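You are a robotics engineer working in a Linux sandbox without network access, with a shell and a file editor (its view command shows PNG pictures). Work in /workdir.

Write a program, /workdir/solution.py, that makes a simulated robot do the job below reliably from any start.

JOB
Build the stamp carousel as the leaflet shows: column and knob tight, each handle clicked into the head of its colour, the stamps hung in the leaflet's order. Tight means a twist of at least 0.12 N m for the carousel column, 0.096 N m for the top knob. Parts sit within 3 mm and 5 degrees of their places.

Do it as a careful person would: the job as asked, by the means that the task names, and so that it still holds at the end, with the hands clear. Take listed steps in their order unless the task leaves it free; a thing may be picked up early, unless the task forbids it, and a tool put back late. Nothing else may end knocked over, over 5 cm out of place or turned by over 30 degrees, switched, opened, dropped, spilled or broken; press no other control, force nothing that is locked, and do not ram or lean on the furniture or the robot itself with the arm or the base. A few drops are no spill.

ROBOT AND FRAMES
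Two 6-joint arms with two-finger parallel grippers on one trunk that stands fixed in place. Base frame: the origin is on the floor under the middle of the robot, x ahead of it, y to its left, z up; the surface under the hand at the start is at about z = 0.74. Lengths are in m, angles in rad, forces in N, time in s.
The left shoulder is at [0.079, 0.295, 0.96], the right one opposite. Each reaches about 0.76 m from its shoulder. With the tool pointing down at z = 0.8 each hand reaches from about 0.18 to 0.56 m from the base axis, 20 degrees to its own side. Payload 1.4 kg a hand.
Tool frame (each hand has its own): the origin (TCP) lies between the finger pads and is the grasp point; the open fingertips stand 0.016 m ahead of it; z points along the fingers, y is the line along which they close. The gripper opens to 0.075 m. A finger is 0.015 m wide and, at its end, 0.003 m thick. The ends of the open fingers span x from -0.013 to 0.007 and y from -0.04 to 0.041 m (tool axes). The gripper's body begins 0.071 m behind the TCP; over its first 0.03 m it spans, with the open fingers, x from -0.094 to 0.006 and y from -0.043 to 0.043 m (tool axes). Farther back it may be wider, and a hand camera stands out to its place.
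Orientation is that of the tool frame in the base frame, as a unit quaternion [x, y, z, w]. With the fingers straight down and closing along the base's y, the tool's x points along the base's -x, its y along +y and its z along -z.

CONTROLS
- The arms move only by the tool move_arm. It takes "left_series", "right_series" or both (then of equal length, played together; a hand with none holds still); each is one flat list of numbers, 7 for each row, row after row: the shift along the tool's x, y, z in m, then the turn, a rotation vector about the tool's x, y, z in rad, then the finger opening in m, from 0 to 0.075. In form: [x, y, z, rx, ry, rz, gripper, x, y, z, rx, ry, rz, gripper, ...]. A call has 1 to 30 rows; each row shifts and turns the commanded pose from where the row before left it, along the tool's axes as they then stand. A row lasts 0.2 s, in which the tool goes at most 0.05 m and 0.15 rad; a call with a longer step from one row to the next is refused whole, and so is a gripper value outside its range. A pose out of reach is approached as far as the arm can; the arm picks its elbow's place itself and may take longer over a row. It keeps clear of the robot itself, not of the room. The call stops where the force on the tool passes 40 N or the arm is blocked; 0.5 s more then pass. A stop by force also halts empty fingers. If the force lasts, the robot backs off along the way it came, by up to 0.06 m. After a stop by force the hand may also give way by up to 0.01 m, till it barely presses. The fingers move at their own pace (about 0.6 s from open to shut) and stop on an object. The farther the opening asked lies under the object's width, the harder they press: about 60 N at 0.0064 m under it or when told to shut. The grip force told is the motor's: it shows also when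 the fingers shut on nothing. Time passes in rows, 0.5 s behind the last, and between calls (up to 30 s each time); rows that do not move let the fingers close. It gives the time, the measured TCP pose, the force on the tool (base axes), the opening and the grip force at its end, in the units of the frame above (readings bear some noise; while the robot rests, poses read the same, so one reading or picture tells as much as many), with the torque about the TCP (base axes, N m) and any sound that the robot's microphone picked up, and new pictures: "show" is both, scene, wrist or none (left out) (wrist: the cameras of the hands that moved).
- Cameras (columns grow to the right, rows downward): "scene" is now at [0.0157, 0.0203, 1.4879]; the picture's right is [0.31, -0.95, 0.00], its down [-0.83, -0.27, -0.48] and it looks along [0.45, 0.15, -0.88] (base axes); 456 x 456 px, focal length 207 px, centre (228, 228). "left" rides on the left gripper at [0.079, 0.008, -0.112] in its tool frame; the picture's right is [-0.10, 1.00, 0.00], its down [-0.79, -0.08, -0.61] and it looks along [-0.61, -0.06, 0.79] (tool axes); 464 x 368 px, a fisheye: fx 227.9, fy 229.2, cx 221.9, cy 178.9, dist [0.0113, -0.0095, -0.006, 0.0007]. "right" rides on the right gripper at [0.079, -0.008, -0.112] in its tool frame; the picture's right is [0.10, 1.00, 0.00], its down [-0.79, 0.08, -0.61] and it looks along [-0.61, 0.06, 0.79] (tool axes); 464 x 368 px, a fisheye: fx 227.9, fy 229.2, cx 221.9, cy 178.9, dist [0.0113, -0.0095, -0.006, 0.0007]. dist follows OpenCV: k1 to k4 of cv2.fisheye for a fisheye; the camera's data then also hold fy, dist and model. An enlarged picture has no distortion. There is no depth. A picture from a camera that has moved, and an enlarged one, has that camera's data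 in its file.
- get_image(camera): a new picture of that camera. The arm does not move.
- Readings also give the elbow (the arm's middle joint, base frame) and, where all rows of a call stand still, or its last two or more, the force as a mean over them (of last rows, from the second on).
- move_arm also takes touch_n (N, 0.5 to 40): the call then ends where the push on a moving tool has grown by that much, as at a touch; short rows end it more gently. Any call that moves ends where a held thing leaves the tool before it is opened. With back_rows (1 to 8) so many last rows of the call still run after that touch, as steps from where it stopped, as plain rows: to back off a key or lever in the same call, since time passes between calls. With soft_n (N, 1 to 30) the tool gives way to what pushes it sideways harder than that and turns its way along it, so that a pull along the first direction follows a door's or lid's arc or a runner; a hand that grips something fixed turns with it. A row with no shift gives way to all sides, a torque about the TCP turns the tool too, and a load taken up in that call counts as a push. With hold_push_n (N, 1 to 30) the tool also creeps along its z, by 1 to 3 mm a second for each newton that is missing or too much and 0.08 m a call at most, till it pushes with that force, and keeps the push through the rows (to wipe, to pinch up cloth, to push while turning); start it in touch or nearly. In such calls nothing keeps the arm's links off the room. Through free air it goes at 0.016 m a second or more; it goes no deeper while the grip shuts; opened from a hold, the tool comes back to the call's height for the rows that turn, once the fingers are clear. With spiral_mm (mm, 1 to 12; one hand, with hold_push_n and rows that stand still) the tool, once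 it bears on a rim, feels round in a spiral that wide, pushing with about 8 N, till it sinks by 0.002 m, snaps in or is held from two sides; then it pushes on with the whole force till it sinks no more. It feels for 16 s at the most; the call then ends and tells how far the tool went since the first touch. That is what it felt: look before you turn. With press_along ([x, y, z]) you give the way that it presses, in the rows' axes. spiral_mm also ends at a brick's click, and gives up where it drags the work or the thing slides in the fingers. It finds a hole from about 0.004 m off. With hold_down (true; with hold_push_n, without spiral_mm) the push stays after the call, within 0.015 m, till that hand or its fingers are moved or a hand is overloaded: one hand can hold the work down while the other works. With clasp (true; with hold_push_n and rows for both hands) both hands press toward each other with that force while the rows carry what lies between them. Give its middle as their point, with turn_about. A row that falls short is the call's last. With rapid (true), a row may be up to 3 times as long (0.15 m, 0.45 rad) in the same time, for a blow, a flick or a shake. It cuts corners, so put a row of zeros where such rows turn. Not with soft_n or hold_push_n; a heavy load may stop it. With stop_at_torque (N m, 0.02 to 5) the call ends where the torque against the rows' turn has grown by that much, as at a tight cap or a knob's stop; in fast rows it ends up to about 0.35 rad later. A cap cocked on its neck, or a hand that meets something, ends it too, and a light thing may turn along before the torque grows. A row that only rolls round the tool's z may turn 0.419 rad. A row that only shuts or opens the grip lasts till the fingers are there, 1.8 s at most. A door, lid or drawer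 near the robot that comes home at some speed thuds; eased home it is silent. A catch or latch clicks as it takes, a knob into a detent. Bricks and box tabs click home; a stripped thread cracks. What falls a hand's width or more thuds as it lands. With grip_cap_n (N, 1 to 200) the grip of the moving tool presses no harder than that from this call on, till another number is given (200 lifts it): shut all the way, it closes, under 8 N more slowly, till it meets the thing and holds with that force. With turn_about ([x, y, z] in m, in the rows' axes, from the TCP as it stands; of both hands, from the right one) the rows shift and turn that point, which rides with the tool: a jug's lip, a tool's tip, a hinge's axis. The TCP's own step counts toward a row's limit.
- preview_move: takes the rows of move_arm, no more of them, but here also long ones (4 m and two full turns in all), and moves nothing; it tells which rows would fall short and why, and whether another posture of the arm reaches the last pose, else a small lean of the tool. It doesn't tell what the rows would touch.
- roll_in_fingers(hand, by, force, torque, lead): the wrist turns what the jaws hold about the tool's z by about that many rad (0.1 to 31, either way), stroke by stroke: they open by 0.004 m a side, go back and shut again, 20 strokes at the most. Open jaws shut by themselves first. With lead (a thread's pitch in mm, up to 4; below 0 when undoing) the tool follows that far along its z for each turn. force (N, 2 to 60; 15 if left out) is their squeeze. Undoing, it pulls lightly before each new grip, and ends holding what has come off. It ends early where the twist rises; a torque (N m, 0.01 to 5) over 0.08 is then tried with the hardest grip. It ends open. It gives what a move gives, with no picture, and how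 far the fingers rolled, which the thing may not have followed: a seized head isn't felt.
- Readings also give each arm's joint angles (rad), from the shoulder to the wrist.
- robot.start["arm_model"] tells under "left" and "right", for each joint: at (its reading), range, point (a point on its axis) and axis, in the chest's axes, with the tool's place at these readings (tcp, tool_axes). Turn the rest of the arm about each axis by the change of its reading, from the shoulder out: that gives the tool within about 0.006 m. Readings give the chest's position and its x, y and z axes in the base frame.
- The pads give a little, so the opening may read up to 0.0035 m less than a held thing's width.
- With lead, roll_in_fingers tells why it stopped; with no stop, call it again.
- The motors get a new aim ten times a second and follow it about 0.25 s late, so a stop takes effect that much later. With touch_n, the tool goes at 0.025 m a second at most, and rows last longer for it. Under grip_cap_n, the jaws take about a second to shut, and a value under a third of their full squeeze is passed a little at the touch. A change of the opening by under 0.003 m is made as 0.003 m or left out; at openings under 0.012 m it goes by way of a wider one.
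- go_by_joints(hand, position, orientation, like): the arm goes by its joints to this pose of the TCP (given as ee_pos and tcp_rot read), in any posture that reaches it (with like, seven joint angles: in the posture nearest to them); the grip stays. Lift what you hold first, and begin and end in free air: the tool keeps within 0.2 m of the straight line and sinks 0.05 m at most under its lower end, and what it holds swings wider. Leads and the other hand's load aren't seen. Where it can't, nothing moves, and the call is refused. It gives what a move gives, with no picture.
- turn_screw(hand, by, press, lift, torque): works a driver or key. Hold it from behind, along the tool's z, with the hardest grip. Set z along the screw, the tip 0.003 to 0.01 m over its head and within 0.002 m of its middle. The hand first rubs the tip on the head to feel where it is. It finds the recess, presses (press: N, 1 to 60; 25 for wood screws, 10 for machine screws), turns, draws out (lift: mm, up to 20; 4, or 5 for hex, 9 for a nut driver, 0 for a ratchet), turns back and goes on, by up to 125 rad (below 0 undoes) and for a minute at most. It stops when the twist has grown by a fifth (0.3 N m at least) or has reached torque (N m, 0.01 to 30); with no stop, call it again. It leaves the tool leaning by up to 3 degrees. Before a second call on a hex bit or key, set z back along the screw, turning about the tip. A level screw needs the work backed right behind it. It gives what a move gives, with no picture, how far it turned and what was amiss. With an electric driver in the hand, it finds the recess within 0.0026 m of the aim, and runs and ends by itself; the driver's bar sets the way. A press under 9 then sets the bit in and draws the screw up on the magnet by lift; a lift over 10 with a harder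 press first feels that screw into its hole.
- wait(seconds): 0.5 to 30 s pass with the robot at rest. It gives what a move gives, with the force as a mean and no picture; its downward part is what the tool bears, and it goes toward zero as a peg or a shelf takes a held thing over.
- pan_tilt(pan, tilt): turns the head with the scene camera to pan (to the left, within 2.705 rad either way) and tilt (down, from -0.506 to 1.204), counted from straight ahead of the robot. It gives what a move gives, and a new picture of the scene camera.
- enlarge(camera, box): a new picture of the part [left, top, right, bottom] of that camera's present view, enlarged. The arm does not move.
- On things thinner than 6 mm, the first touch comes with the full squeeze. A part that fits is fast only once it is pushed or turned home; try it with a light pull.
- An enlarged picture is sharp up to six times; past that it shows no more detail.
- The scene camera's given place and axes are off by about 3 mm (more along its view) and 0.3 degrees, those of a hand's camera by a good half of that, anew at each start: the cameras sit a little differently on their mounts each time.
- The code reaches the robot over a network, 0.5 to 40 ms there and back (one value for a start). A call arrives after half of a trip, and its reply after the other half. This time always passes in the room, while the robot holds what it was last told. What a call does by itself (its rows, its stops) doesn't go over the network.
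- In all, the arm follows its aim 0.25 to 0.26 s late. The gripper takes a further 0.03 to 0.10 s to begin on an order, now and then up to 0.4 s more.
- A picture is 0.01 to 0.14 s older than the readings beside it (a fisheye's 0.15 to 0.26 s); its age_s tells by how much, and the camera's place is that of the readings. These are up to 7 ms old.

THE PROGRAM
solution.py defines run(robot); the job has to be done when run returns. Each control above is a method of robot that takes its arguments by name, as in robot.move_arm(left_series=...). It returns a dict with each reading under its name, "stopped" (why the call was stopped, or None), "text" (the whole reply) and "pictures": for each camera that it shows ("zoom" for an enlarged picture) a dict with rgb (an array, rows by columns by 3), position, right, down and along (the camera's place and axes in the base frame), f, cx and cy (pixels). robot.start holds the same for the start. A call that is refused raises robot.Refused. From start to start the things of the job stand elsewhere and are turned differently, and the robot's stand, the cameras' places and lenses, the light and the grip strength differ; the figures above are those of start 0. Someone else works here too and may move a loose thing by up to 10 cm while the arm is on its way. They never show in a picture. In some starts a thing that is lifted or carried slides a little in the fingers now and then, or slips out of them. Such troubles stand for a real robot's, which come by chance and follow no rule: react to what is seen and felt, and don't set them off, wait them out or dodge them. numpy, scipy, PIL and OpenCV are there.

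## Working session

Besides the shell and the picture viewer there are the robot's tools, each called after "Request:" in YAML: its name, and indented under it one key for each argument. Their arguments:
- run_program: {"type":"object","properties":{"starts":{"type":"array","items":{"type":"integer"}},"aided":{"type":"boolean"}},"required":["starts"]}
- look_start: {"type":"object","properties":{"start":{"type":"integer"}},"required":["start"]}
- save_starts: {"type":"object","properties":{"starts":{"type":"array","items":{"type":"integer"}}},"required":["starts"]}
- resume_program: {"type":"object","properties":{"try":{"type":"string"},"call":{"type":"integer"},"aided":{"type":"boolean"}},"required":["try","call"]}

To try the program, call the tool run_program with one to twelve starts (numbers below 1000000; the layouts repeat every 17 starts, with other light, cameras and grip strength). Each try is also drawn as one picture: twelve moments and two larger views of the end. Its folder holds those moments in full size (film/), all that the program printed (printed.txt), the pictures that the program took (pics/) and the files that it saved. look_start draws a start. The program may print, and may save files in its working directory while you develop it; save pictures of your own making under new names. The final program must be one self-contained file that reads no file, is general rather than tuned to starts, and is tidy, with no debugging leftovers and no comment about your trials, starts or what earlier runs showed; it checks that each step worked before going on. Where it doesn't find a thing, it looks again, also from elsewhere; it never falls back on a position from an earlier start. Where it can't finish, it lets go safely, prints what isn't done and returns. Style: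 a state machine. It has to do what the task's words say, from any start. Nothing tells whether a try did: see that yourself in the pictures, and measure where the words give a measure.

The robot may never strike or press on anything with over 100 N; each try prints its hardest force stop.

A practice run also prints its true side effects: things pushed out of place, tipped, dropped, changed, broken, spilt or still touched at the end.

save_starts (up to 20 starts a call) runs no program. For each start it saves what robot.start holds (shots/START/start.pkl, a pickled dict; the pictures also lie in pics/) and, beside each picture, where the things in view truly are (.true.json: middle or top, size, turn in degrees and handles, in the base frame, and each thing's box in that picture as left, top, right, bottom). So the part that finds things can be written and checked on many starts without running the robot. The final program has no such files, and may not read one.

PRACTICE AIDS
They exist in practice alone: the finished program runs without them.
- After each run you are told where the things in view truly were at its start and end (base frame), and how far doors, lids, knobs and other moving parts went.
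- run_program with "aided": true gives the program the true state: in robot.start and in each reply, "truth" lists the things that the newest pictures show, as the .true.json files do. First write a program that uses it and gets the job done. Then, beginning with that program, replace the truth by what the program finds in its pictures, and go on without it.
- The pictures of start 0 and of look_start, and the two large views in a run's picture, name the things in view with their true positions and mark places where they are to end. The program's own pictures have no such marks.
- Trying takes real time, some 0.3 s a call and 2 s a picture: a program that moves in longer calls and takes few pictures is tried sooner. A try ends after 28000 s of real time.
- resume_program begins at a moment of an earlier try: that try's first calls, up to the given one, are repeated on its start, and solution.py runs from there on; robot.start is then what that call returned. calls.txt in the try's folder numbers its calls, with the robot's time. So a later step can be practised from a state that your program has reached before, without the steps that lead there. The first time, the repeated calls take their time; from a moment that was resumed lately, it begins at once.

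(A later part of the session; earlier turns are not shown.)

Request:
run_program:
  starts: [93,94,95,96,99,100,101,102,103,104,105,106]

```text
start 93: the program ran to its end; ended at 2234 s after 1182 calls; force stops 0; side effects: none; picture: runs/067_start93/film.png
truly, at the start (base frame, m): carousel foot middle [0.496, 0.145, 0.757], turned 86.0 degrees; stamp wheel middle [0.439, 0.347, 0.752], turned 61.0 degrees; brass collar middle [0.313, 0.012, 0.745], turned -18.0 degrees; stamp head middle [0.463, 0.017, 0.752], turned -175.0 degrees; stamp head middle [0.312, 0.2, 0.752], turned 164.0 degrees; stamp head middle [0.333, -0.178, 0.752], turned -82.0 degrees; stamp head middle [0.71, -0.163, 0.752], turned -47.0 degrees; stamp head middle [0.651, -0.225, 0.752], turned 119.0 degrees; stamp head middle [0.285, -0.047, 0.752], turned 137.0 degrees; carousel column middle [0.519, 0.023, 0.751], turned -46.0 degrees; top knob middle [0.377, 0.19, 0.754], turned 101.0 degrees; stamp handle middle [0.374, 0.081, 0.752], turned -115.0 degrees; stamp handle middle [0.399, -0.111, 0.752], turned -105.0 degrees; stamp handle middle [0.397, -0.236, 0.752], turned -153.0 degrees; stamp handle middle [0.263, 0.125, 0.752], turned 50.0 degrees; stamp handle middle [0.401, -0.008, 0.752], turned 58.0 degrees
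truly, at the end (base frame, m): carousel foot middle [0.409, 0.194, 0.757], turned 84.0 degrees; stamp wheel middle [0.409, 0.193, 0.869], turned 33.0 degrees; brass collar middle [0.409, 0.193, 0.887], turned 95.0 degrees; stamp head middle [0.357, 0.219, 0.819], turned -52.0 degrees; stamp head middle [0.412, 0.135, 0.819], turned 131.0 degrees; top knob middle [0.409, 0.194, 0.907], turned -168.0 degrees; stamp handle middle [0.462, 0.168, 0.853], turned -166.0 degrees; stamp handle middle [0.457, 0.226, 0.853], turned -66.0 degrees; stamp handle middle [0.406, 0.252, 0.853], turned 120.0 degrees; stamp handle middle [0.357, 0.219, 0.853], turned -135.0 degrees; stamp handle middle [0.36, 0.162, 0.853], turned -157.0 degrees; stamp handle middle [0.412, 0.135, 0.853], turned -65.0 degrees; care tray middle [0.41, 0.67, 0.755], turned -90.0 degrees
Setback: the left arm stopped: stopped in row 7 (left hand): the held thing left the tool; the commanded pose is now the measured one
The stamp carousel is built.

start 94: the program ran to its end; ended at 2067 s after 1118 calls; force stops 0; side effects: none; picture: runs/067_start94/film.png
truly, at the start (base frame, m): carousel foot middle [0.48, 0.16, 0.757], turned -90.0 degrees; stamp wheel middle [0.43, 0.455, 0.752], turned -109.0 degrees; brass collar middle [0.623, 0.199, 0.745], turned -78.0 degrees; stamp head middle [0.429, -0.11, 0.752], turned -50.0 degrees; stamp head middle [0.654, -0.18, 0.752], turned -69.0 degrees; stamp head middle [0.351, 0.101, 0.752], turned 79.0 degrees; stamp head middle [0.575, 0.064, 0.752], turned 114.0 degrees; stamp head middle [0.423, -0.005, 0.752], turned 177.0 degrees; stamp head middle [0.588, -0.194, 0.752], turned 22.0 degrees; carousel column middle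 [0.464, 0.046, 0.751], turned -99.0 degrees; top knob middle [0.514, 0.281, 0.754], turned 45.0 degrees; stamp handle middle [0.392, 0.271, 0.752], turned 133.0 degrees; stamp handle middle [0.338, -0.078, 0.752], turned -108.0 degrees; stamp handle middle [0.6, 0.136, 0.752], turned -148.0 degrees; stamp handle middle [0.352, 0.012, 0.752], turned -106.0 degrees; stamp handle middle [0.703, -0.092, 0.752], turned -11.0 degrees
truly, at the end (base frame, m): carousel foot middle [0.412, 0.253, 0.757], turned -97.0 degrees; stamp wheel middle [0.412, 0.253, 0.869], turned -142.0 degrees; brass collar middle [0.412, 0.253, 0.887], turned -107.0 degrees; stamp head middle [0.359, 0.275, 0.819], turned 153.0 degrees; stamp head middle [0.367, 0.217, 0.819], turned -107.0 degrees; stamp head middle [0.42, 0.196, 0.819], turned 90.0 degrees; top knob middle [0.412, 0.253, 0.907], turned -36.0 degrees; stamp handle middle [0.464, 0.231, 0.853], turned -166.0 degrees; stamp handle middle [0.457, 0.289, 0.853], turned -69.0 degrees; stamp handle middle [0.405, 0.311, 0.853], turned 0.0 degrees; stamp handle middle [0.359, 0.275, 0.853], turned -98.0 degrees; stamp handle middle [0.367, 0.217, 0.853], turned -84.0 degrees; stamp handle middle [0.42, 0.196, 0.853], turned -84.0 degrees; care tray middle [0.46, 0.72, 0.755], turned -90.0 degrees
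The stamp carousel is built.

start 95: the program ran to its end; ended at 1945 s after 1028 calls; force stops 0; side effects: none; picture: runs/067_start95/film.png
truly, at the start (base frame, m): carousel foot middle [0.461, 0.191, 0.757], turned 31.0 degrees; stamp wheel middle [0.455, 0.457, 0.752], turned -107.0 degrees; brass collar middle [0.283, 0.335, 0.745], turned -109.0 degrees; stamp head middle [0.336, -0.186, 0.752], turned -170.0 degrees; stamp head middle [0.409, -0.164, 0.752], turned -114.0 degrees; stamp head middle [0.515, 0.081, 0.752], turned -104.0 degrees; stamp head middle [0.381, -0.106, 0.752], turned 29.0 degrees; stamp head middle [0.412, -0.002, 0.752], turned 80.0 degrees; stamp head middle [0.408, 0.055, 0.752], turned 89.0 degrees; carousel column middle [0.467, 0.313, 0.751], turned -41.0 degrees; top knob middle [0.333, 0.299, 0.754], turned -168.0 degrees; stamp handle middle [0.256, 0.162, 0.748], turned -142.0 degrees; stamp handle middle [0.636, -0.215, 0.752], turned -164.0 degrees; stamp handle middle [0.695, -0.094, 0.752], turned -89.0 degrees; stamp handle middle [0.335, 0.16, 0.752], turned 126.0 degrees; stamp handle middle [0.339, -0.009, 0.752], turned -103.0 degrees
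truly, at the end (base frame, m): carousel foot middle [0.436, 0.279, 0.757], turned 29.0 degrees; stamp wheel middle [0.435, 0.278, 0.869], turned -135.0 degrees; brass collar middle [0.435, 0.278, 0.887], turned -76.0 degrees; stamp head middle [0.38, 0.294, 0.819], turned 87.0 degrees; stamp head middle [0.395, 0.238, 0.819], turned 135.0 degrees; stamp head middle [0.451, 0.222, 0.819], turned 88.0 degrees; top knob middle [0.435, 0.279, 0.907], turned 103.0 degrees; stamp handle middle [0.492, 0.263, 0.853], turned 174.0 degrees; stamp handle middle [0.475, 0.319, 0.853], turned -121.0 degrees; stamp handle middle [0.421, 0.336, 0.853], turned -1.0 degrees; stamp handle middle [0.38, 0.294, 0.853], turned 145.0 degrees; stamp handle middle [0.395, 0.238, 0.853], turned -136.0 degrees; stamp handle middle [0.451, 0.222, 0.853], turned -127.0 degrees; care tray middle [0.41, 0.72, 0.755], turned -90.0 degrees
The stamp carousel is built.

start 96: the program ran to its end; ended at 1953 s after 1037 calls; force stops 0; side effects: none; picture: runs/067_start96/film.png
truly, at the start (base frame, m): carousel foot middle [0.378, 0.133, 0.757], turned -89.0 degrees; stamp wheel middle [0.361, 0.317, 0.752], turned -3.0 degrees; brass collar middle [0.221, 0.2, 0.745], turned 26.0 degrees; stamp head middle [0.351, -0.122, 0.752], turned -68.0 degrees; stamp head middle [0.387, -0.234, 0.752], turned -105.0 degrees; stamp head middle [0.497, 0.101, 0.752], turned 81.0 degrees; stamp head middle [0.266, 0.064, 0.752], turned 142.0 degrees; stamp head middle [0.256, -0.127, 0.752], turned -107.0 degrees; stamp head middle [0.276, 0.131, 0.752], turned 42.0 degrees; carousel column middle [0.504, 0.175, 0.751], turned 57.0 degrees; top knob middle [0.242, 0.253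, 0.754], turned -81.0 degrees; stamp handle middle [0.491, 0.033, 0.752], turned 41.0 degrees; stamp handle middle [0.623, -0.186, 0.752], turned -24.0 degrees; stamp handle middle [0.504, -0.24, 0.752], turned 6.0 degrees; stamp handle middle [0.388, 0.017, 0.752], turned -157.0 degrees; stamp handle middle [0.322, -0.208, 0.752], turned -139.0 degrees
truly, at the end (base frame, m): carousel foot middle [0.41, 0.171, 0.757], turned -90.0 degrees; stamp wheel middle [0.41, 0.171, 0.869], turned -11.0 degrees; brass collar middle [0.41, 0.171, 0.887], turned -36.0 degrees; stamp head middle [0.428, 0.116, 0.819], turned 60.0 degrees; top knob middle [0.41, 0.171, 0.907], turned -124.0 degrees; stamp handle middle [0.467, 0.16, 0.853], turned 118.0 degrees; stamp handle middle [0.449, 0.215, 0.853], turned 134.0 degrees; stamp handle middle [0.391, 0.227, 0.853], turned 123.0 degrees; stamp handle middle [0.353, 0.183, 0.853], turned -41.0 degrees; stamp handle middle [0.371, 0.126, 0.853], turned -26.0 degrees; stamp handle middle [0.428, 0.116, 0.853], turned -26.0 degrees; care tray middle [0.36, 0.67, 0.755], turned -90.0 degrees
The stamp carousel is built.

start 99: the program ran to its end; ended at 2000 s after 1068 calls; force stops 0; side effects: none; picture: runs/067_start99/film.png
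truly, at the start (base frame, m): carousel foot middle [0.527, 0.073, 0.757], turned 14.0 degrees; stamp wheel middle [0.439, 0.349, 0.752], turned 172.0 degrees; brass collar middle [0.546, 0.215, 0.745], turned -139.0 degrees; stamp head middle [0.397, 0.026, 0.752], turned 113.0 degrees; stamp head middle [0.389, -0.075, 0.752], turned 126.0 degrees; stamp head middle [0.411, -0.226, 0.752], turned 105.0 degrees; stamp head middle [0.715, -0.217, 0.752], turned -167.0 degrees; stamp head middle [0.31, -0.091, 0.752], turned -16.0 degrees; stamp head middle [0.415, -0.163, 0.752], turned -5.0 degrees; carousel column middle [0.398, 0.174, 0.751], turned 174.0 degrees; top knob middle [0.292, 0.089, 0.754], turned 142.0 degrees; stamp handle middle [0.337, 0.021, 0.752], turned 152.0 degrees; stamp handle middle [0.254, -0.178, 0.747], turned -148.0 degrees; stamp handle middle [0.475, -0.312, 0.752], turned -136.0 degrees; stamp handle middle [0.361, -0.171, 0.752], turned -89.0 degrees; stamp handle middle [0.63, -0.27, 0.752], turned 3.0 degrees
truly, at the end (base frame, m): carousel foot middle [0.349, 0.222, 0.757], turned 7.0 degrees; stamp wheel middle [0.348, 0.222, 0.869], turned 142.0 degrees; brass collar middle [0.348, 0.222, 0.887], turned -117.0 degrees; stamp head middle [0.303, 0.258, 0.819], turned -154.0 degrees; stamp head middle [0.294, 0.2, 0.819], turned 65.0 degrees; stamp head middle [0.341, 0.164, 0.819], turned -8.0 degrees; top knob middle [0.349, 0.222, 0.907], turned -135.0 degrees; stamp handle middle [0.395, 0.185, 0.853], turned -129.0 degrees; stamp handle middle [0.404, 0.244, 0.853], turned -159.0 degrees; stamp handle middle [0.358, 0.281, 0.853], turned -55.0 degrees; stamp handle middle [0.303, 0.258, 0.853], turned -167.0 degrees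; stamp handle middle [0.294, 0.2, 0.853], turned 147.0 degrees; stamp handle middle [0.341, 0.164, 0.853], turned 142.0 degrees; care tray middle [0.41, 0.62, 0.755], turned -90.0 degrees; handle block middle [0.5, -0.16, 0.748], turned -90.0 degrees
Setback: the orange handle has slid in the fingers
The stamp carousel is built.

start 100: the program ran to its end; ended at 1982 s after 1108 calls; force stops 0; side effects: none; picture: runs/067_start100/film.png
truly, at the start (base frame, m): carousel foot middle [0.442, 0.214, 0.757], turned 156.0 degrees; stamp wheel middle [0.524, 0.427, 0.752], turned -101.0 degrees; brass collar middle [0.548, 0.174, 0.745], turned 94.0 degrees; stamp head middle [0.454, -0.19, 0.752], turned -175.0 degrees; stamp head middle [0.512, 0.093, 0.752], turned 135.0 degrees; stamp head middle [0.398, -0.167, 0.752], turned 105.0 degrees; stamp head middle [0.634, 0.091, 0.752], turned -92.0 degrees; stamp head middle [0.435, -0.009, 0.752], turned -90.0 degrees; stamp head middle [0.438, -0.067, 0.752], turned -129.0 degrees; carousel column middle [0.579, 0.281, 0.751], turned 54.0 degrees; top knob middle [0.336, 0.174, 0.754], turned -95.0 degrees; stamp handle middle [0.388, 0.047, 0.752], turned -160.0 degrees; stamp handle middle [0.664, -0.189, 0.752], turned 83.0 degrees; stamp handle middle [0.596, 0.161, 0.752], turned -83.0 degrees; stamp handle middle [0.353, -0.04, 0.752], turned -147.0 degrees; stamp handle middle [0.576, 0.08, 0.752], turned -63.0 degrees
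truly, at the end (base frame, m): carousel foot middle [0.408, 0.323, 0.757], turned 155.0 degrees; stamp wheel middle [0.408, 0.323, 0.869], turned -115.0 degrees; brass collar middle [0.408, 0.323, 0.887], turned 1.0 degrees; stamp head middle [0.35, 0.318, 0.819], turned -17.0 degrees; stamp head middle [0.383, 0.27, 0.819], turned -7.0 degrees; stamp head middle [0.44, 0.276, 0.819], turned -115.0 degrees; top knob middle [0.408, 0.323, 0.907], turned 16.0 degrees; stamp handle middle [0.466, 0.327, 0.853], turned -85.0 degrees; stamp handle middle [0.432, 0.375, 0.853], turned -111.0 degrees; stamp handle middle [0.373, 0.372, 0.853], turned -140.0 degrees; stamp handle middle [0.35, 0.318, 0.853], turned -116.0 degrees; stamp handle middle [0.383, 0.27, 0.853], turned -114.0 degrees; stamp handle middle [0.44, 0.276, 0.853], turned 143.0 degrees; care tray middle [0.46, 0.72, 0.755], turned -90.0 degrees
Setback: the left arm stopped: stopped in row 7 (left hand): the held thing left the tool; the commanded pose is now the measured one
The stamp carousel is built.

start 101: the program ran to its end; ended at 2164 s after 1153 calls; force stops 0; side effects: none; picture: runs/067_start101/film.png
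truly, at the start (base frame, m): carousel foot middle [0.437, 0.137, 0.757], turned -11.0 degrees; stamp wheel middle [0.497, 0.394, 0.752], turned 179.0 degrees; brass collar middle [0.356, 0.39, 0.745], turned 92.0 degrees; stamp head middle [0.27, 0.16, 0.752], turned 95.0 degrees; stamp head middle [0.594, -0.245, 0.752], turned 174.0 degrees; stamp head middle [0.364, -0.189, 0.752], turned 2.0 degrees; stamp head middle [0.567, 0.012, 0.752], turned -74.0 degrees; stamp head middle [0.287, 0.024, 0.752], turned -105.0 degrees; stamp head middle [0.395, -0.134, 0.752], turned 153.0 degrees; carousel column middle [0.327, 0.146, 0.751], turned -165.0 degrees; top knob middle [0.384, 0.311, 0.754], turned -94.0 degrees; stamp handle middle [0.54, 0.119, 0.752], turned -94.0 degrees; stamp handle middle [0.67, -0.17, 0.752], turned 93.0 degrees; stamp handle middle [0.501, -0.235, 0.752], turned 156.0 degrees; stamp handle middle [0.4, -0.058, 0.752], turned -99.0 degrees; stamp handle middle [0.309, -0.037, 0.752], turned -155.0 degrees
truly, at the end (base frame, m): carousel foot middle [0.42, 0.259, 0.757], turned -11.0 degrees; stamp wheel middle [0.42, 0.259, 0.869], turned 159.0 degrees; brass collar middle [0.42, 0.259, 0.887], turned 129.0 degrees; stamp head middle [0.367, 0.28, 0.819], turned -23.0 degrees; stamp head middle [0.376, 0.221, 0.819], turned -136.0 degrees; stamp head middle [0.43, 0.201, 0.819], turned 149.0 degrees; top knob middle [0.42, 0.259, 0.907], turned -135.0 degrees; stamp handle middle [0.475, 0.239, 0.853], turned 0.0 degrees; stamp handle middle [0.467, 0.296, 0.853], turned -110.0 degrees; stamp handle middle [0.41, 0.317, 0.853], turned 175.0 degrees; stamp handle middle [0.367, 0.28, 0.853], turned -113.0 degrees; stamp handle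 middle [0.376, 0.221, 0.853], turned 29.0 degrees; stamp handle middle [0.43, 0.201, 0.853], turned 157.0 degrees; care tray middle [0.41, 0.67, 0.755], turned -90.0 degrees
The stamp carousel is built.

start 102: the program ran to its end; ended at 1982 s after 1062 calls; force stops 0; side effects: none; picture: runs/067_start102/film.png
truly, at the start (base frame, m): carousel foot middle [0.418, 0.264, 0.757], turned -169.0 degrees; stamp wheel middle [0.442, 0.45, 0.752], turned -17.0 degrees; brass collar middle [0.395, 0.112, 0.745], turned -8.0 degrees; stamp head middle [0.341, 0.029, 0.752], turned -74.0 degrees; stamp head middle [0.315, 0.183, 0.752], turned 6.0 degrees; stamp head middle [0.288, 0.089, 0.752], turned 155.0 degrees; stamp head middle [0.631, -0.178, 0.752], turned -127.0 degrees; stamp head middle [0.644, -0.008, 0.752], turned -115.0 degrees; stamp head middle [0.336, -0.175, 0.752], turned 66.0 degrees; carousel column middle [0.5, 0.063, 0.751], turned 134.0 degrees; top knob middle [0.551, 0.052, 0.754], turned 13.0 degrees; stamp handle middle [0.468, 0.13, 0.752], turned 138.0 degrees; stamp handle middle [0.3, -0.073, 0.752], turned 83.0 degrees; stamp handle middle [0.544, 0.262, 0.752], turned -136.0 degrees; stamp handle middle [0.374, -0.074, 0.752], turned 45.0 degrees; stamp handle middle [0.542, 0.159, 0.752], turned -82.0 degrees
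truly, at the end (base frame, m): carousel foot middle [0.36, 0.322, 0.757], turned -170.0 degrees; stamp wheel middle [0.36, 0.322, 0.869], turned -35.0 degrees; brass collar middle [0.36, 0.322, 0.887], turned 28.0 degrees; stamp head middle [0.309, 0.297, 0.819], turned -35.0 degrees; stamp head middle [0.355, 0.263, 0.819], turned -102.0 degrees; top knob middle [0.36, 0.322, 0.907], turned 174.0 degrees; stamp handle middle [0.414, 0.346, 0.853], turned 123.0 degrees; stamp handle middle [0.367, 0.381, 0.853], turned -8.0 degrees; stamp handle middle [0.313, 0.355, 0.853], turned 66.0 degrees; stamp handle middle [0.309, 0.297, 0.853], turned -113.0 degrees; stamp handle middle [0.355, 0.263, 0.853], turned -63.0 degrees; stamp handle middle [0.408, 0.288, 0.853], turned -52.0 degrees; care tray middle [0.41, 0.72, 0.755], turned -90.0 degrees
The stamp carousel is built.

start 103: the program ran to its end; ended at 2322 s after 1256 calls; force stops 0; side effects: none; picture: runs/067_start103/film.png
truly, at the start (base frame, m): carousel foot middle [0.51, -0.04, 0.757], turned 93.0 degrees; stamp wheel middle [0.518, 0.316, 0.752], turned 177.0 degrees; brass collar middle [0.428, 0.088, 0.745], turned 137.0 degrees; stamp head middle [0.318, -0.199, 0.752], turned 176.0 degrees; stamp head middle [0.393, -0.025, 0.752], turned -3.0 degrees; stamp head middle [0.417, -0.193, 0.752], turned -134.0 degrees; stamp head middle [0.358, -0.126, 0.752], turned -45.0 degrees; stamp head middle [0.413, -0.122, 0.752], turned 12.0 degrees; stamp head middle [0.428, -0.358, 0.752], turned 51.0 degrees; carousel column middle [0.355, 0.236, 0.751], turned -179.0 degrees; top knob middle [0.452, 0.186, 0.754], turned -18.0 degrees; stamp handle middle [0.357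, -0.284, 0.752], turned -165.0 degrees; stamp handle middle [0.599, 0.133, 0.752], turned -155.0 degrees; stamp handle middle [0.515, 0.109, 0.752], turned -27.0 degrees; stamp handle middle [0.725, -0.24, 0.752], turned 107.0 degrees; stamp handle middle [0.547, -0.315, 0.752], turned -177.0 degrees
truly, at the end (base frame, m): carousel foot middle [0.38, 0.242, 0.757], turned 67.0 degrees; stamp wheel middle [0.38, 0.242, 0.869], turned 153.0 degrees; brass collar middle [0.38, 0.242, 0.887], turned -143.0 degrees; stamp head middle [0.329, 0.269, 0.819], turned 8.0 degrees; stamp head middle [0.331, 0.21, 0.819], turned 74.0 degrees; stamp head middle [0.384, 0.185, 0.819], turned 159.0 degrees; carousel column middle [0.38, 0.242, 0.833], turned 142.0 degrees; top knob middle [0.38, 0.242, 0.907], turned -43.0 degrees; stamp handle middle [0.432, 0.216, 0.853], turned 168.0 degrees; stamp handle middle [0.43, 0.274, 0.853], turned -20.0 degrees; stamp handle middle [0.377, 0.3, 0.853], turned 121.0 degrees; stamp handle middle [0.329, 0.269, 0.853], turned 139.0 degrees; stamp handle middle [0.331, 0.21, 0.853], turned 152.0 degrees; stamp handle middle [0.384, 0.185, 0.853], turned -176.0 degrees; care tray middle [0.46, 0.57, 0.755], turned -90.0 degrees; handle block middle [0.55, -0.21, 0.748], turned -90.0 degrees
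Setback: the left arm stopped: stopped in row 6 (left hand): the held thing left the tool; the commanded pose is now the measured one
Setback: the hand is held off the green handle
The stamp carousel is built.

start 104: the program ran to its end; ended at 2092 s after 1110 calls; force stops 0; side effects: none; picture: runs/067_start104/film.png
truly, at the start (base frame, m): carousel foot middle [0.458, 0.078, 0.757], turned -3.0 degrees; stamp wheel middle [0.541, 0.35, 0.752], turned 18.0 degrees; brass collar middle [0.531, 0.2, 0.745], turned -131.0 degrees; stamp head middle [0.332, 0.068, 0.752], turned -180.0 degrees; stamp head middle [0.369, -0.306, 0.752], turned 154.0 degrees; stamp head middle [0.425, -0.206, 0.752], turned 147.0 degrees; stamp head middle [0.441, -0.298, 0.752], turned 47.0 degrees; stamp head middle [0.402, -0.15, 0.752], turned 63.0 degrees; stamp head middle [0.525, -0.02, 0.752], turned -129.0 degrees; carousel column middle [0.629, 0.118, 0.751], turned -155.0 degrees; top knob middle [0.578, 0.147, 0.754], turned -72.0 degrees; stamp handle middle [0.535, -0.306, 0.752], turned -5.0 degrees; stamp handle middle [0.438, -0.091, 0.752], turned -45.0 degrees; stamp handle middle [0.616, -0.018, 0.752], turned 52.0 degrees; stamp handle middle [0.334, 0.232, 0.752], turned 64.0 degrees; stamp handle middle [0.693, -0.263, 0.752], turned 140.0 degrees
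truly, at the end (base frame, m): carousel foot middle [0.388, 0.318, 0.757], turned -5.0 degrees; stamp wheel middle [0.388, 0.318, 0.869], turned 15.0 degrees; brass collar middle [0.388, 0.318, 0.887], turned -75.0 degrees; stamp head middle [0.331, 0.302, 0.819], turned 162.0 degrees; stamp head middle [0.374, 0.262, 0.819], turned 167.0 degrees; stamp head middle [0.43, 0.276, 0.819], turned -104.0 degrees; top knob middle [0.388, 0.318, 0.907], turned -6.0 degrees; stamp handle middle [0.446, 0.333, 0.853], turned -17.0 degrees; stamp handle middle [0.404, 0.375, 0.853], turned -106.0 degrees; stamp handle middle [0.347, 0.359, 0.853], turned -29.0 degrees; stamp handle middle [0.331, 0.302, 0.853], turned -146.0 degrees; stamp handle middle [0.374, 0.262, 0.853], turned -134.0 degrees; stamp handle middle [0.43, 0.276, 0.853], turned -116.0 degrees; care tray middle [0.46, 0.62, 0.755], turned -90.0 degrees
The stamp carousel is built.

start 105: the program ran to its end; ended at 1863 s after 957 calls; force stops 0; side effects: none; picture: runs/067_start105/film.png
truly, at the start (base frame, m): carousel foot middle [0.56, 0.157, 0.757], turned 130.0 degrees; stamp wheel middle [0.5, 0.452, 0.752], turned -113.0 degrees; brass collar middle [0.524, 0.293, 0.745], turned 112.0 degrees; stamp head middle [0.353, 0.045, 0.752], turned 151.0 degrees; stamp head middle [0.453, -0.115, 0.752], turned 91.0 degrees; stamp head middle [0.414, -0.044, 0.752], turned 169.0 degrees; stamp head middle [0.693, -0.081, 0.752], turned 49.0 degrees; stamp head middle [0.335, -0.048, 0.752], turned 5.0 degrees; stamp head middle [0.339, -0.209, 0.752], turned 106.0 degrees; carousel column middle [0.355, 0.197, 0.751], turned -180.0 degrees; top knob middle [0.408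, 0.108, 0.754], turned 54.0 degrees; stamp handle middle [0.51, -0.184, 0.752], turned -123.0 degrees; stamp handle middle [0.438, -0.221, 0.752], turned -118.0 degrees; stamp handle middle [0.413, 0.05, 0.752], turned -73.0 degrees; stamp handle middle [0.705, -0.152, 0.752], turned 134.0 degrees; stamp handle middle [0.385, -0.125, 0.752], turned -97.0 degrees
truly, at the end (base frame, m): carousel foot middle [0.427, 0.277, 0.757], turned 117.0 degrees; stamp wheel middle [0.427, 0.277, 0.87], turned -134.0 degrees; brass collar middle [0.427, 0.277, 0.887], turned 86.0 degrees; stamp head middle [0.41, 0.331, 0.818], turned -101.0 degrees; stamp head middle [0.386, 0.116, 0.752], turned 79.0 degrees; stamp head middle [0.335, -0.048, 0.752], turned 5.0 degrees; stamp head middle [0.339, -0.209, 0.752], turned 106.0 degrees; carousel column middle [0.427, 0.277, 0.833], turned -32.0 degrees; top knob middle [0.427, 0.277, 0.907], turned 172.0 degrees; stamp handle middle [0.484, 0.263, 0.852], turned -26.0 degrees; stamp handle middle [0.467, 0.318, 0.851], turned -59.0 degrees; stamp handle middle [0.411, 0.332, 0.852], turned -100.0 degrees; stamp handle middle [0.733, -0.077, 0.752], turned 102.0 degrees; stamp handle middle [0.385, -0.125, 0.752], turned -97.0 degrees; stamp handle middle [0.468, 0.092, 0.752], turned 137.0 degrees; care tray middle [0.46, 0.72, 0.755], turned -90.0 degrees
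Setback: the fingers did not close well on the green handle
Setback: the fingers did not close well on the green handle
Setback: no way to take the green handle
Setback: no way to take the green handle
Setback: no way to take the green handle
Setback: no way to take the green handle
Setback: no way to take the green handle
Not done: green stamp, blue stamp, purple stamp

start 106: the program ran to its end; ended at 2216 s after 1176 calls; force stops 0; side effects: none; picture: runs/067_start106/film.png
truly, at the start (base frame, m): carousel foot middle [0.387, 0.126, 0.757], turned -2.0 degrees; stamp wheel middle [0.299, 0.315, 0.752], turned 163.0 degrees; brass collar middle [0.258, 0.153, 0.745], turned 158.0 degrees; stamp head middle [0.671, -0.225, 0.752], turned 176.0 degrees; stamp head middle [0.35, -0.127, 0.752], turned 40.0 degrees; stamp head middle [0.426, -0.242, 0.752], turned 107.0 degrees; stamp head middle [0.478, 0.027, 0.752], turned -60.0 degrees; stamp head middle [0.212, 0.028, 0.752], turned -135.0 degrees; stamp head middle [0.274, -0.081, 0.752], turned 103.0 degrees; carousel column middle [0.453, 0.272, 0.751], turned -21.0 degrees; top knob middle [0.244, 0.1, 0.754], turned -51.0 degrees; stamp handle middle [0.275, 0.003, 0.752], turned -171.0 degrees; stamp handle middle [0.268, -0.212, 0.752], turned -129.0 degrees; stamp handle middle [0.332, 0.025, 0.752], turned 174.0 degrees; stamp handle middle [0.397, 0.025, 0.752], turned 149.0 degrees; stamp handle middle [0.493, -0.248, 0.752], turned -80.0 degrees
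truly, at the end (base frame, m): carousel foot middle [0.389, 0.191, 0.757], turned -3.0 degrees; stamp wheel middle [0.389, 0.191, 0.869], turned 102.0 degrees; brass collar middle [0.389, 0.191, 0.887], turned -150.0 degrees; stamp head middle [0.345, 0.152, 0.819], turned 167.0 degrees; stamp head middle [0.4, 0.136, 0.819], turned 117.0 degrees; top knob middle [0.389, 0.191, 0.907], turned 98.0 degrees; stamp handle middle [0.443, 0.174, 0.853], turned 134.0 degrees; stamp handle middle [0.431, 0.23, 0.853], turned -27.0 degrees; stamp handle middle [0.376, 0.249, 0.853], turned -91.0 degrees; stamp handle middle [0.333, 0.21, 0.853], turned -95.0 degrees; stamp handle middle [0.345, 0.152, 0.853], turned -107.0 degrees; stamp handle middle [0.4, 0.136, 0.853], turned 118.0 degrees; care tray middle [0.36, 0.67, 0.755], turned -90.0 degrees; handle block middle [0.45, -0.11, 0.748], turned -90.0 degrees
Setback: the column does not go onto the foot
The stamp carousel is built.
```

```bash
cd /workdir; cmp solution.py tmp/solution_v1.py && echo same; ls runs | tail -14 | tr '\n' ' '; cd runs/067_start105; ls; cat printed.txt; wc -l calls.txt; head -5 calls.txt | cut -c1-200; grep -n -i 'right' calls.txt | tail -70 | cut -c1-140
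```

```text
same
065_start86 066_start83 067_start100 067_start101 067_start102 067_start103 067_start104 067_start105 067_start106 067_start93 067_start94 067_start95 067_start96 067_start99 calls.txt
film
film.png
pics
printed.txt
solution.py
Setback: the fingers did not close well on the green handle
Setback: the fingers did not close well on the green handle
Setback: no way to take the green handle
Setback: no way to take the green handle
Setback: no way to take the green handle
Setback: no way to take the green handle
Setback: no way to take the green handle
Not done: green stamp, blue stamp, purple stamp
957 calls.txt
1 0.7 s go_by_joints
2 1.5 s go_by_joints
3 5.2 s move_arm
4 5.9 s go_by_joints
5 9.5 s move_arm
```

View /workdir/runs/067_start105/film.png

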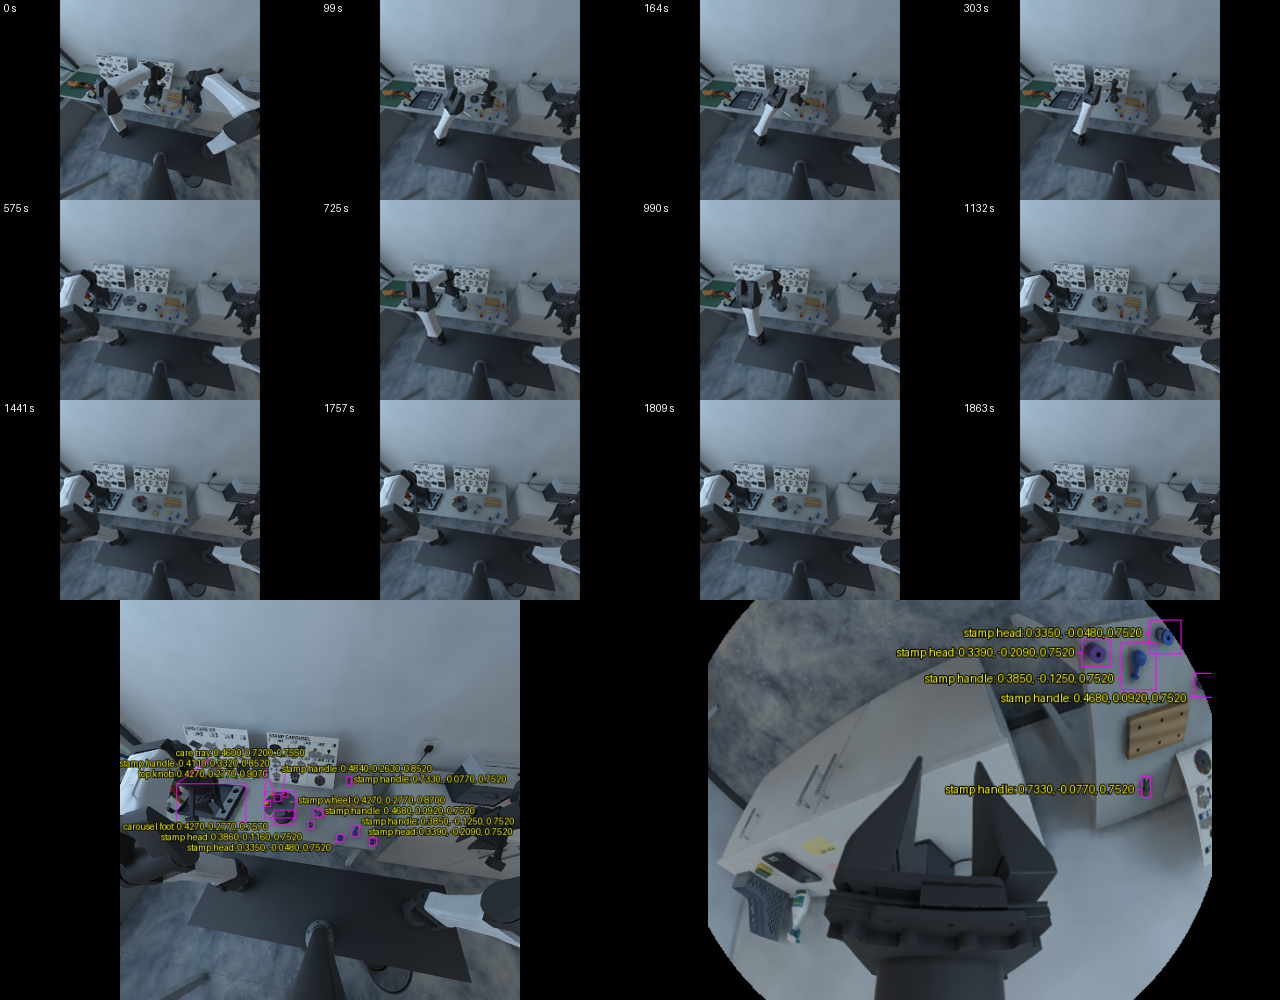

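```bash
cd /workdir; cmp solution.py tmp/solution_v1.py && echo same; ls runs | tail -15; ls runs/067_start105; ls runs/067_start105/pics | wc -l; cat runs/067_start105/printed.txt
```

```text
same
064_start98
065_start86
066_start83
067_start100
067_start101
067_start102
067_start103
067_start104
067_start105
067_start106
067_start93
067_start94
067_start95
067_start96
067_start99
calls.txt
film
film.png
pics
printed.txt
solution.py
662
Setback: the fingers did not close well on the green handle
Setback: the fingers did not close well on the green handle
Setback: no way to take the green handle
Setback: no way to take the green handle
Setback: no way to take the green handle
Setback: no way to take the green handle
Setback: no way to take the green handle
Not done: green stamp, blue stamp, purple stamp
```

View /workdir/runs/067_start104/film.png

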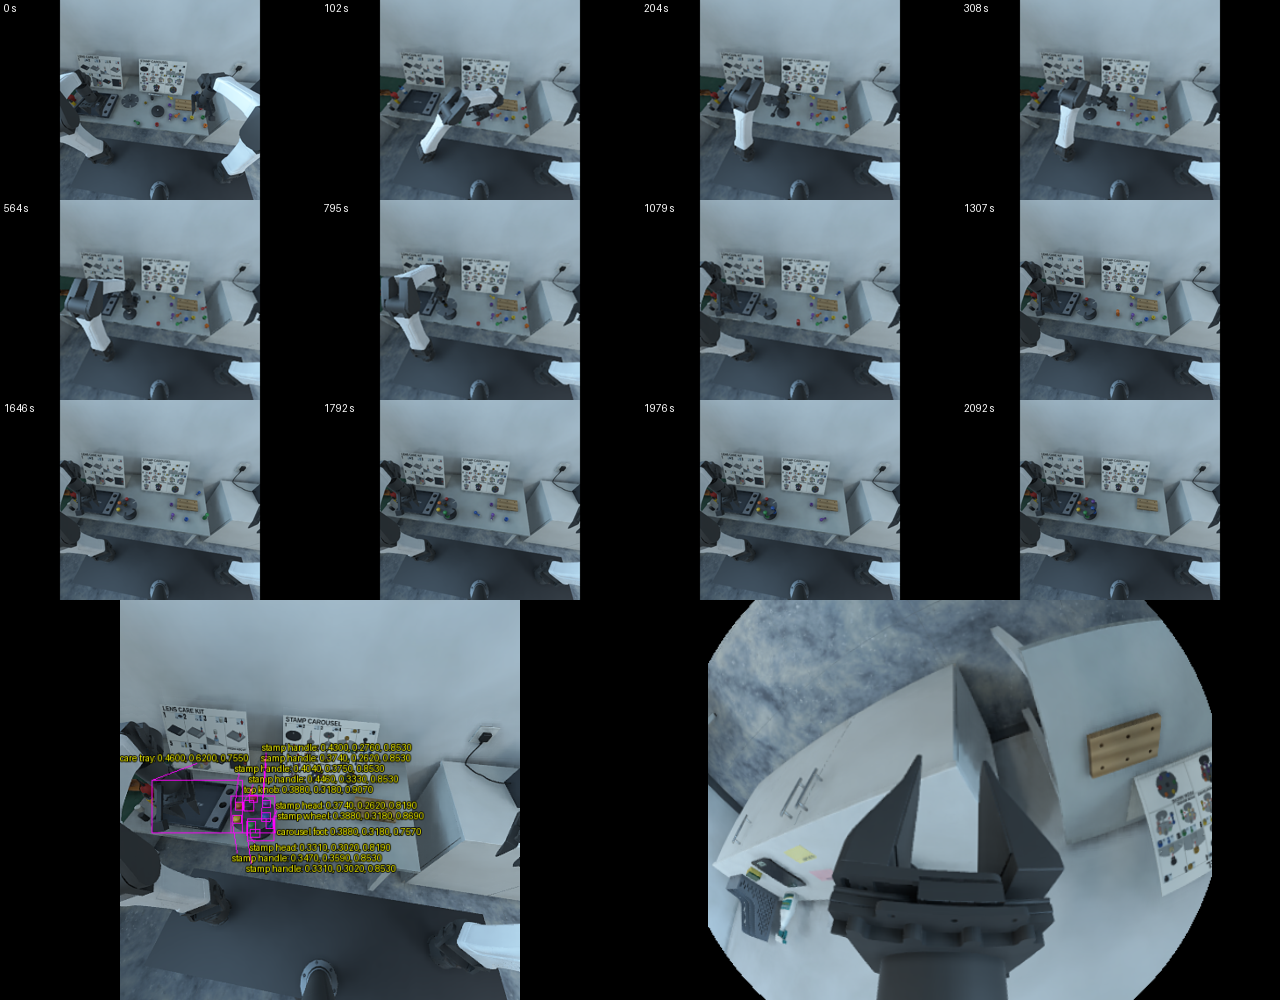

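```bash
cd /workdir; ls runs/067_start105/pics | grep png | tail -120 | tr '\n' ' '; echo; tail -5 runs/067_start105/calls.txt
```

```text
758_left.png 759_zoom.png 771_scene.png 772_zoom.png 773_zoom.png 774_zoom.png 775_zoom.png 776_zoom.png 777_zoom.png 778_zoom.png 779_zoom.png 781_left.png 790_left.png 795_left.png 798_scene.png 799_zoom.png 800_zoom.png 801_zoom.png 802_zoom.png 803_zoom.png 804_zoom.png 805_zoom.png 806_zoom.png 809_left.png 819_left.png 820_zoom.png 836_scene.png 837_zoom.png 838_zoom.png 839_zoom.png 840_zoom.png 841_zoom.png 842_zoom.png 843_zoom.png 844_zoom.png 846_left.png 860_left.png 862_left.png 863_zoom.png 875_scene.png 876_zoom.png 877_zoom.png 878_zoom.png 879_zoom.png 880_zoom.png 881_zoom.png 882_zoom.png 883_zoom.png 885_right.png 893_right.png 898_right.png 901_scene.png 902_zoom.png 903_zoom.png 904_zoom.png 905_zoom.png 906_zoom.png 907_zoom.png 908_zoom.png 909_zoom.png 911_right.png 924_scene.png 925_zoom.png 926_zoom.png 927_zoom.png 928_zoom.png 929_zoom.png 930_zoom.png 931_zoom.png 932_zoom.png 934_right.png 939_right.png 952_scene.png 953_zoom.png 954_zoom.png 955_zoom.png 956_zoom.png 957_zoom.png 958_zoom.png 959_zoom.png 960_zoom.png 961_scene.png 962_zoom.png 963_zoom.png 964_zoom.png 965_zoom.png 966_zoom.png 967_zoom.png 968_zoom.png 969_zoom.png 970_scene.png 971_zoom.png 972_zoom.png 973_zoom.png 974_zoom.png 975_zoom.png 976_zoom.png 977_zoom.png 978_zoom.png 979_scene.png 980_zoom.png 981_zoom.png 982_zoom.png 983_zoom.png 984_zoom.png 985_zoom.png 986_zoom.png 987_zoom.png 988_scene.png 989_zoom.png 990_zoom.png 991_zoom.png 992_zoom.png 993_zoom.png 994_zoom.png 995_zoom.png 996_zoom.png 997_scene.png 998_zoom.png 999_zoom.png 
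953 1863.1 s enlarge
954 1863.1 s enlarge
955 1863.1 s enlarge
956 1863.2 s enlarge
957 1863.2 s enlarge
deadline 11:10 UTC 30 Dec
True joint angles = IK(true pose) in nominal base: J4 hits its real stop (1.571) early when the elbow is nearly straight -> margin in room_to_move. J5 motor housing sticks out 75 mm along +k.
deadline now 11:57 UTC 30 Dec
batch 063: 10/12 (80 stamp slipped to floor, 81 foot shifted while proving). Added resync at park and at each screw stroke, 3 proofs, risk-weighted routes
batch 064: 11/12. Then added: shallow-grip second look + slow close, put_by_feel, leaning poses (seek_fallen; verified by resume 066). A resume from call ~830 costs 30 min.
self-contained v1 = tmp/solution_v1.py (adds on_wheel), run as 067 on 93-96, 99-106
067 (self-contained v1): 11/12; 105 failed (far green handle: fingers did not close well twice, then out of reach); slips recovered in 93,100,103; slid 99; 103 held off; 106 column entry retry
```

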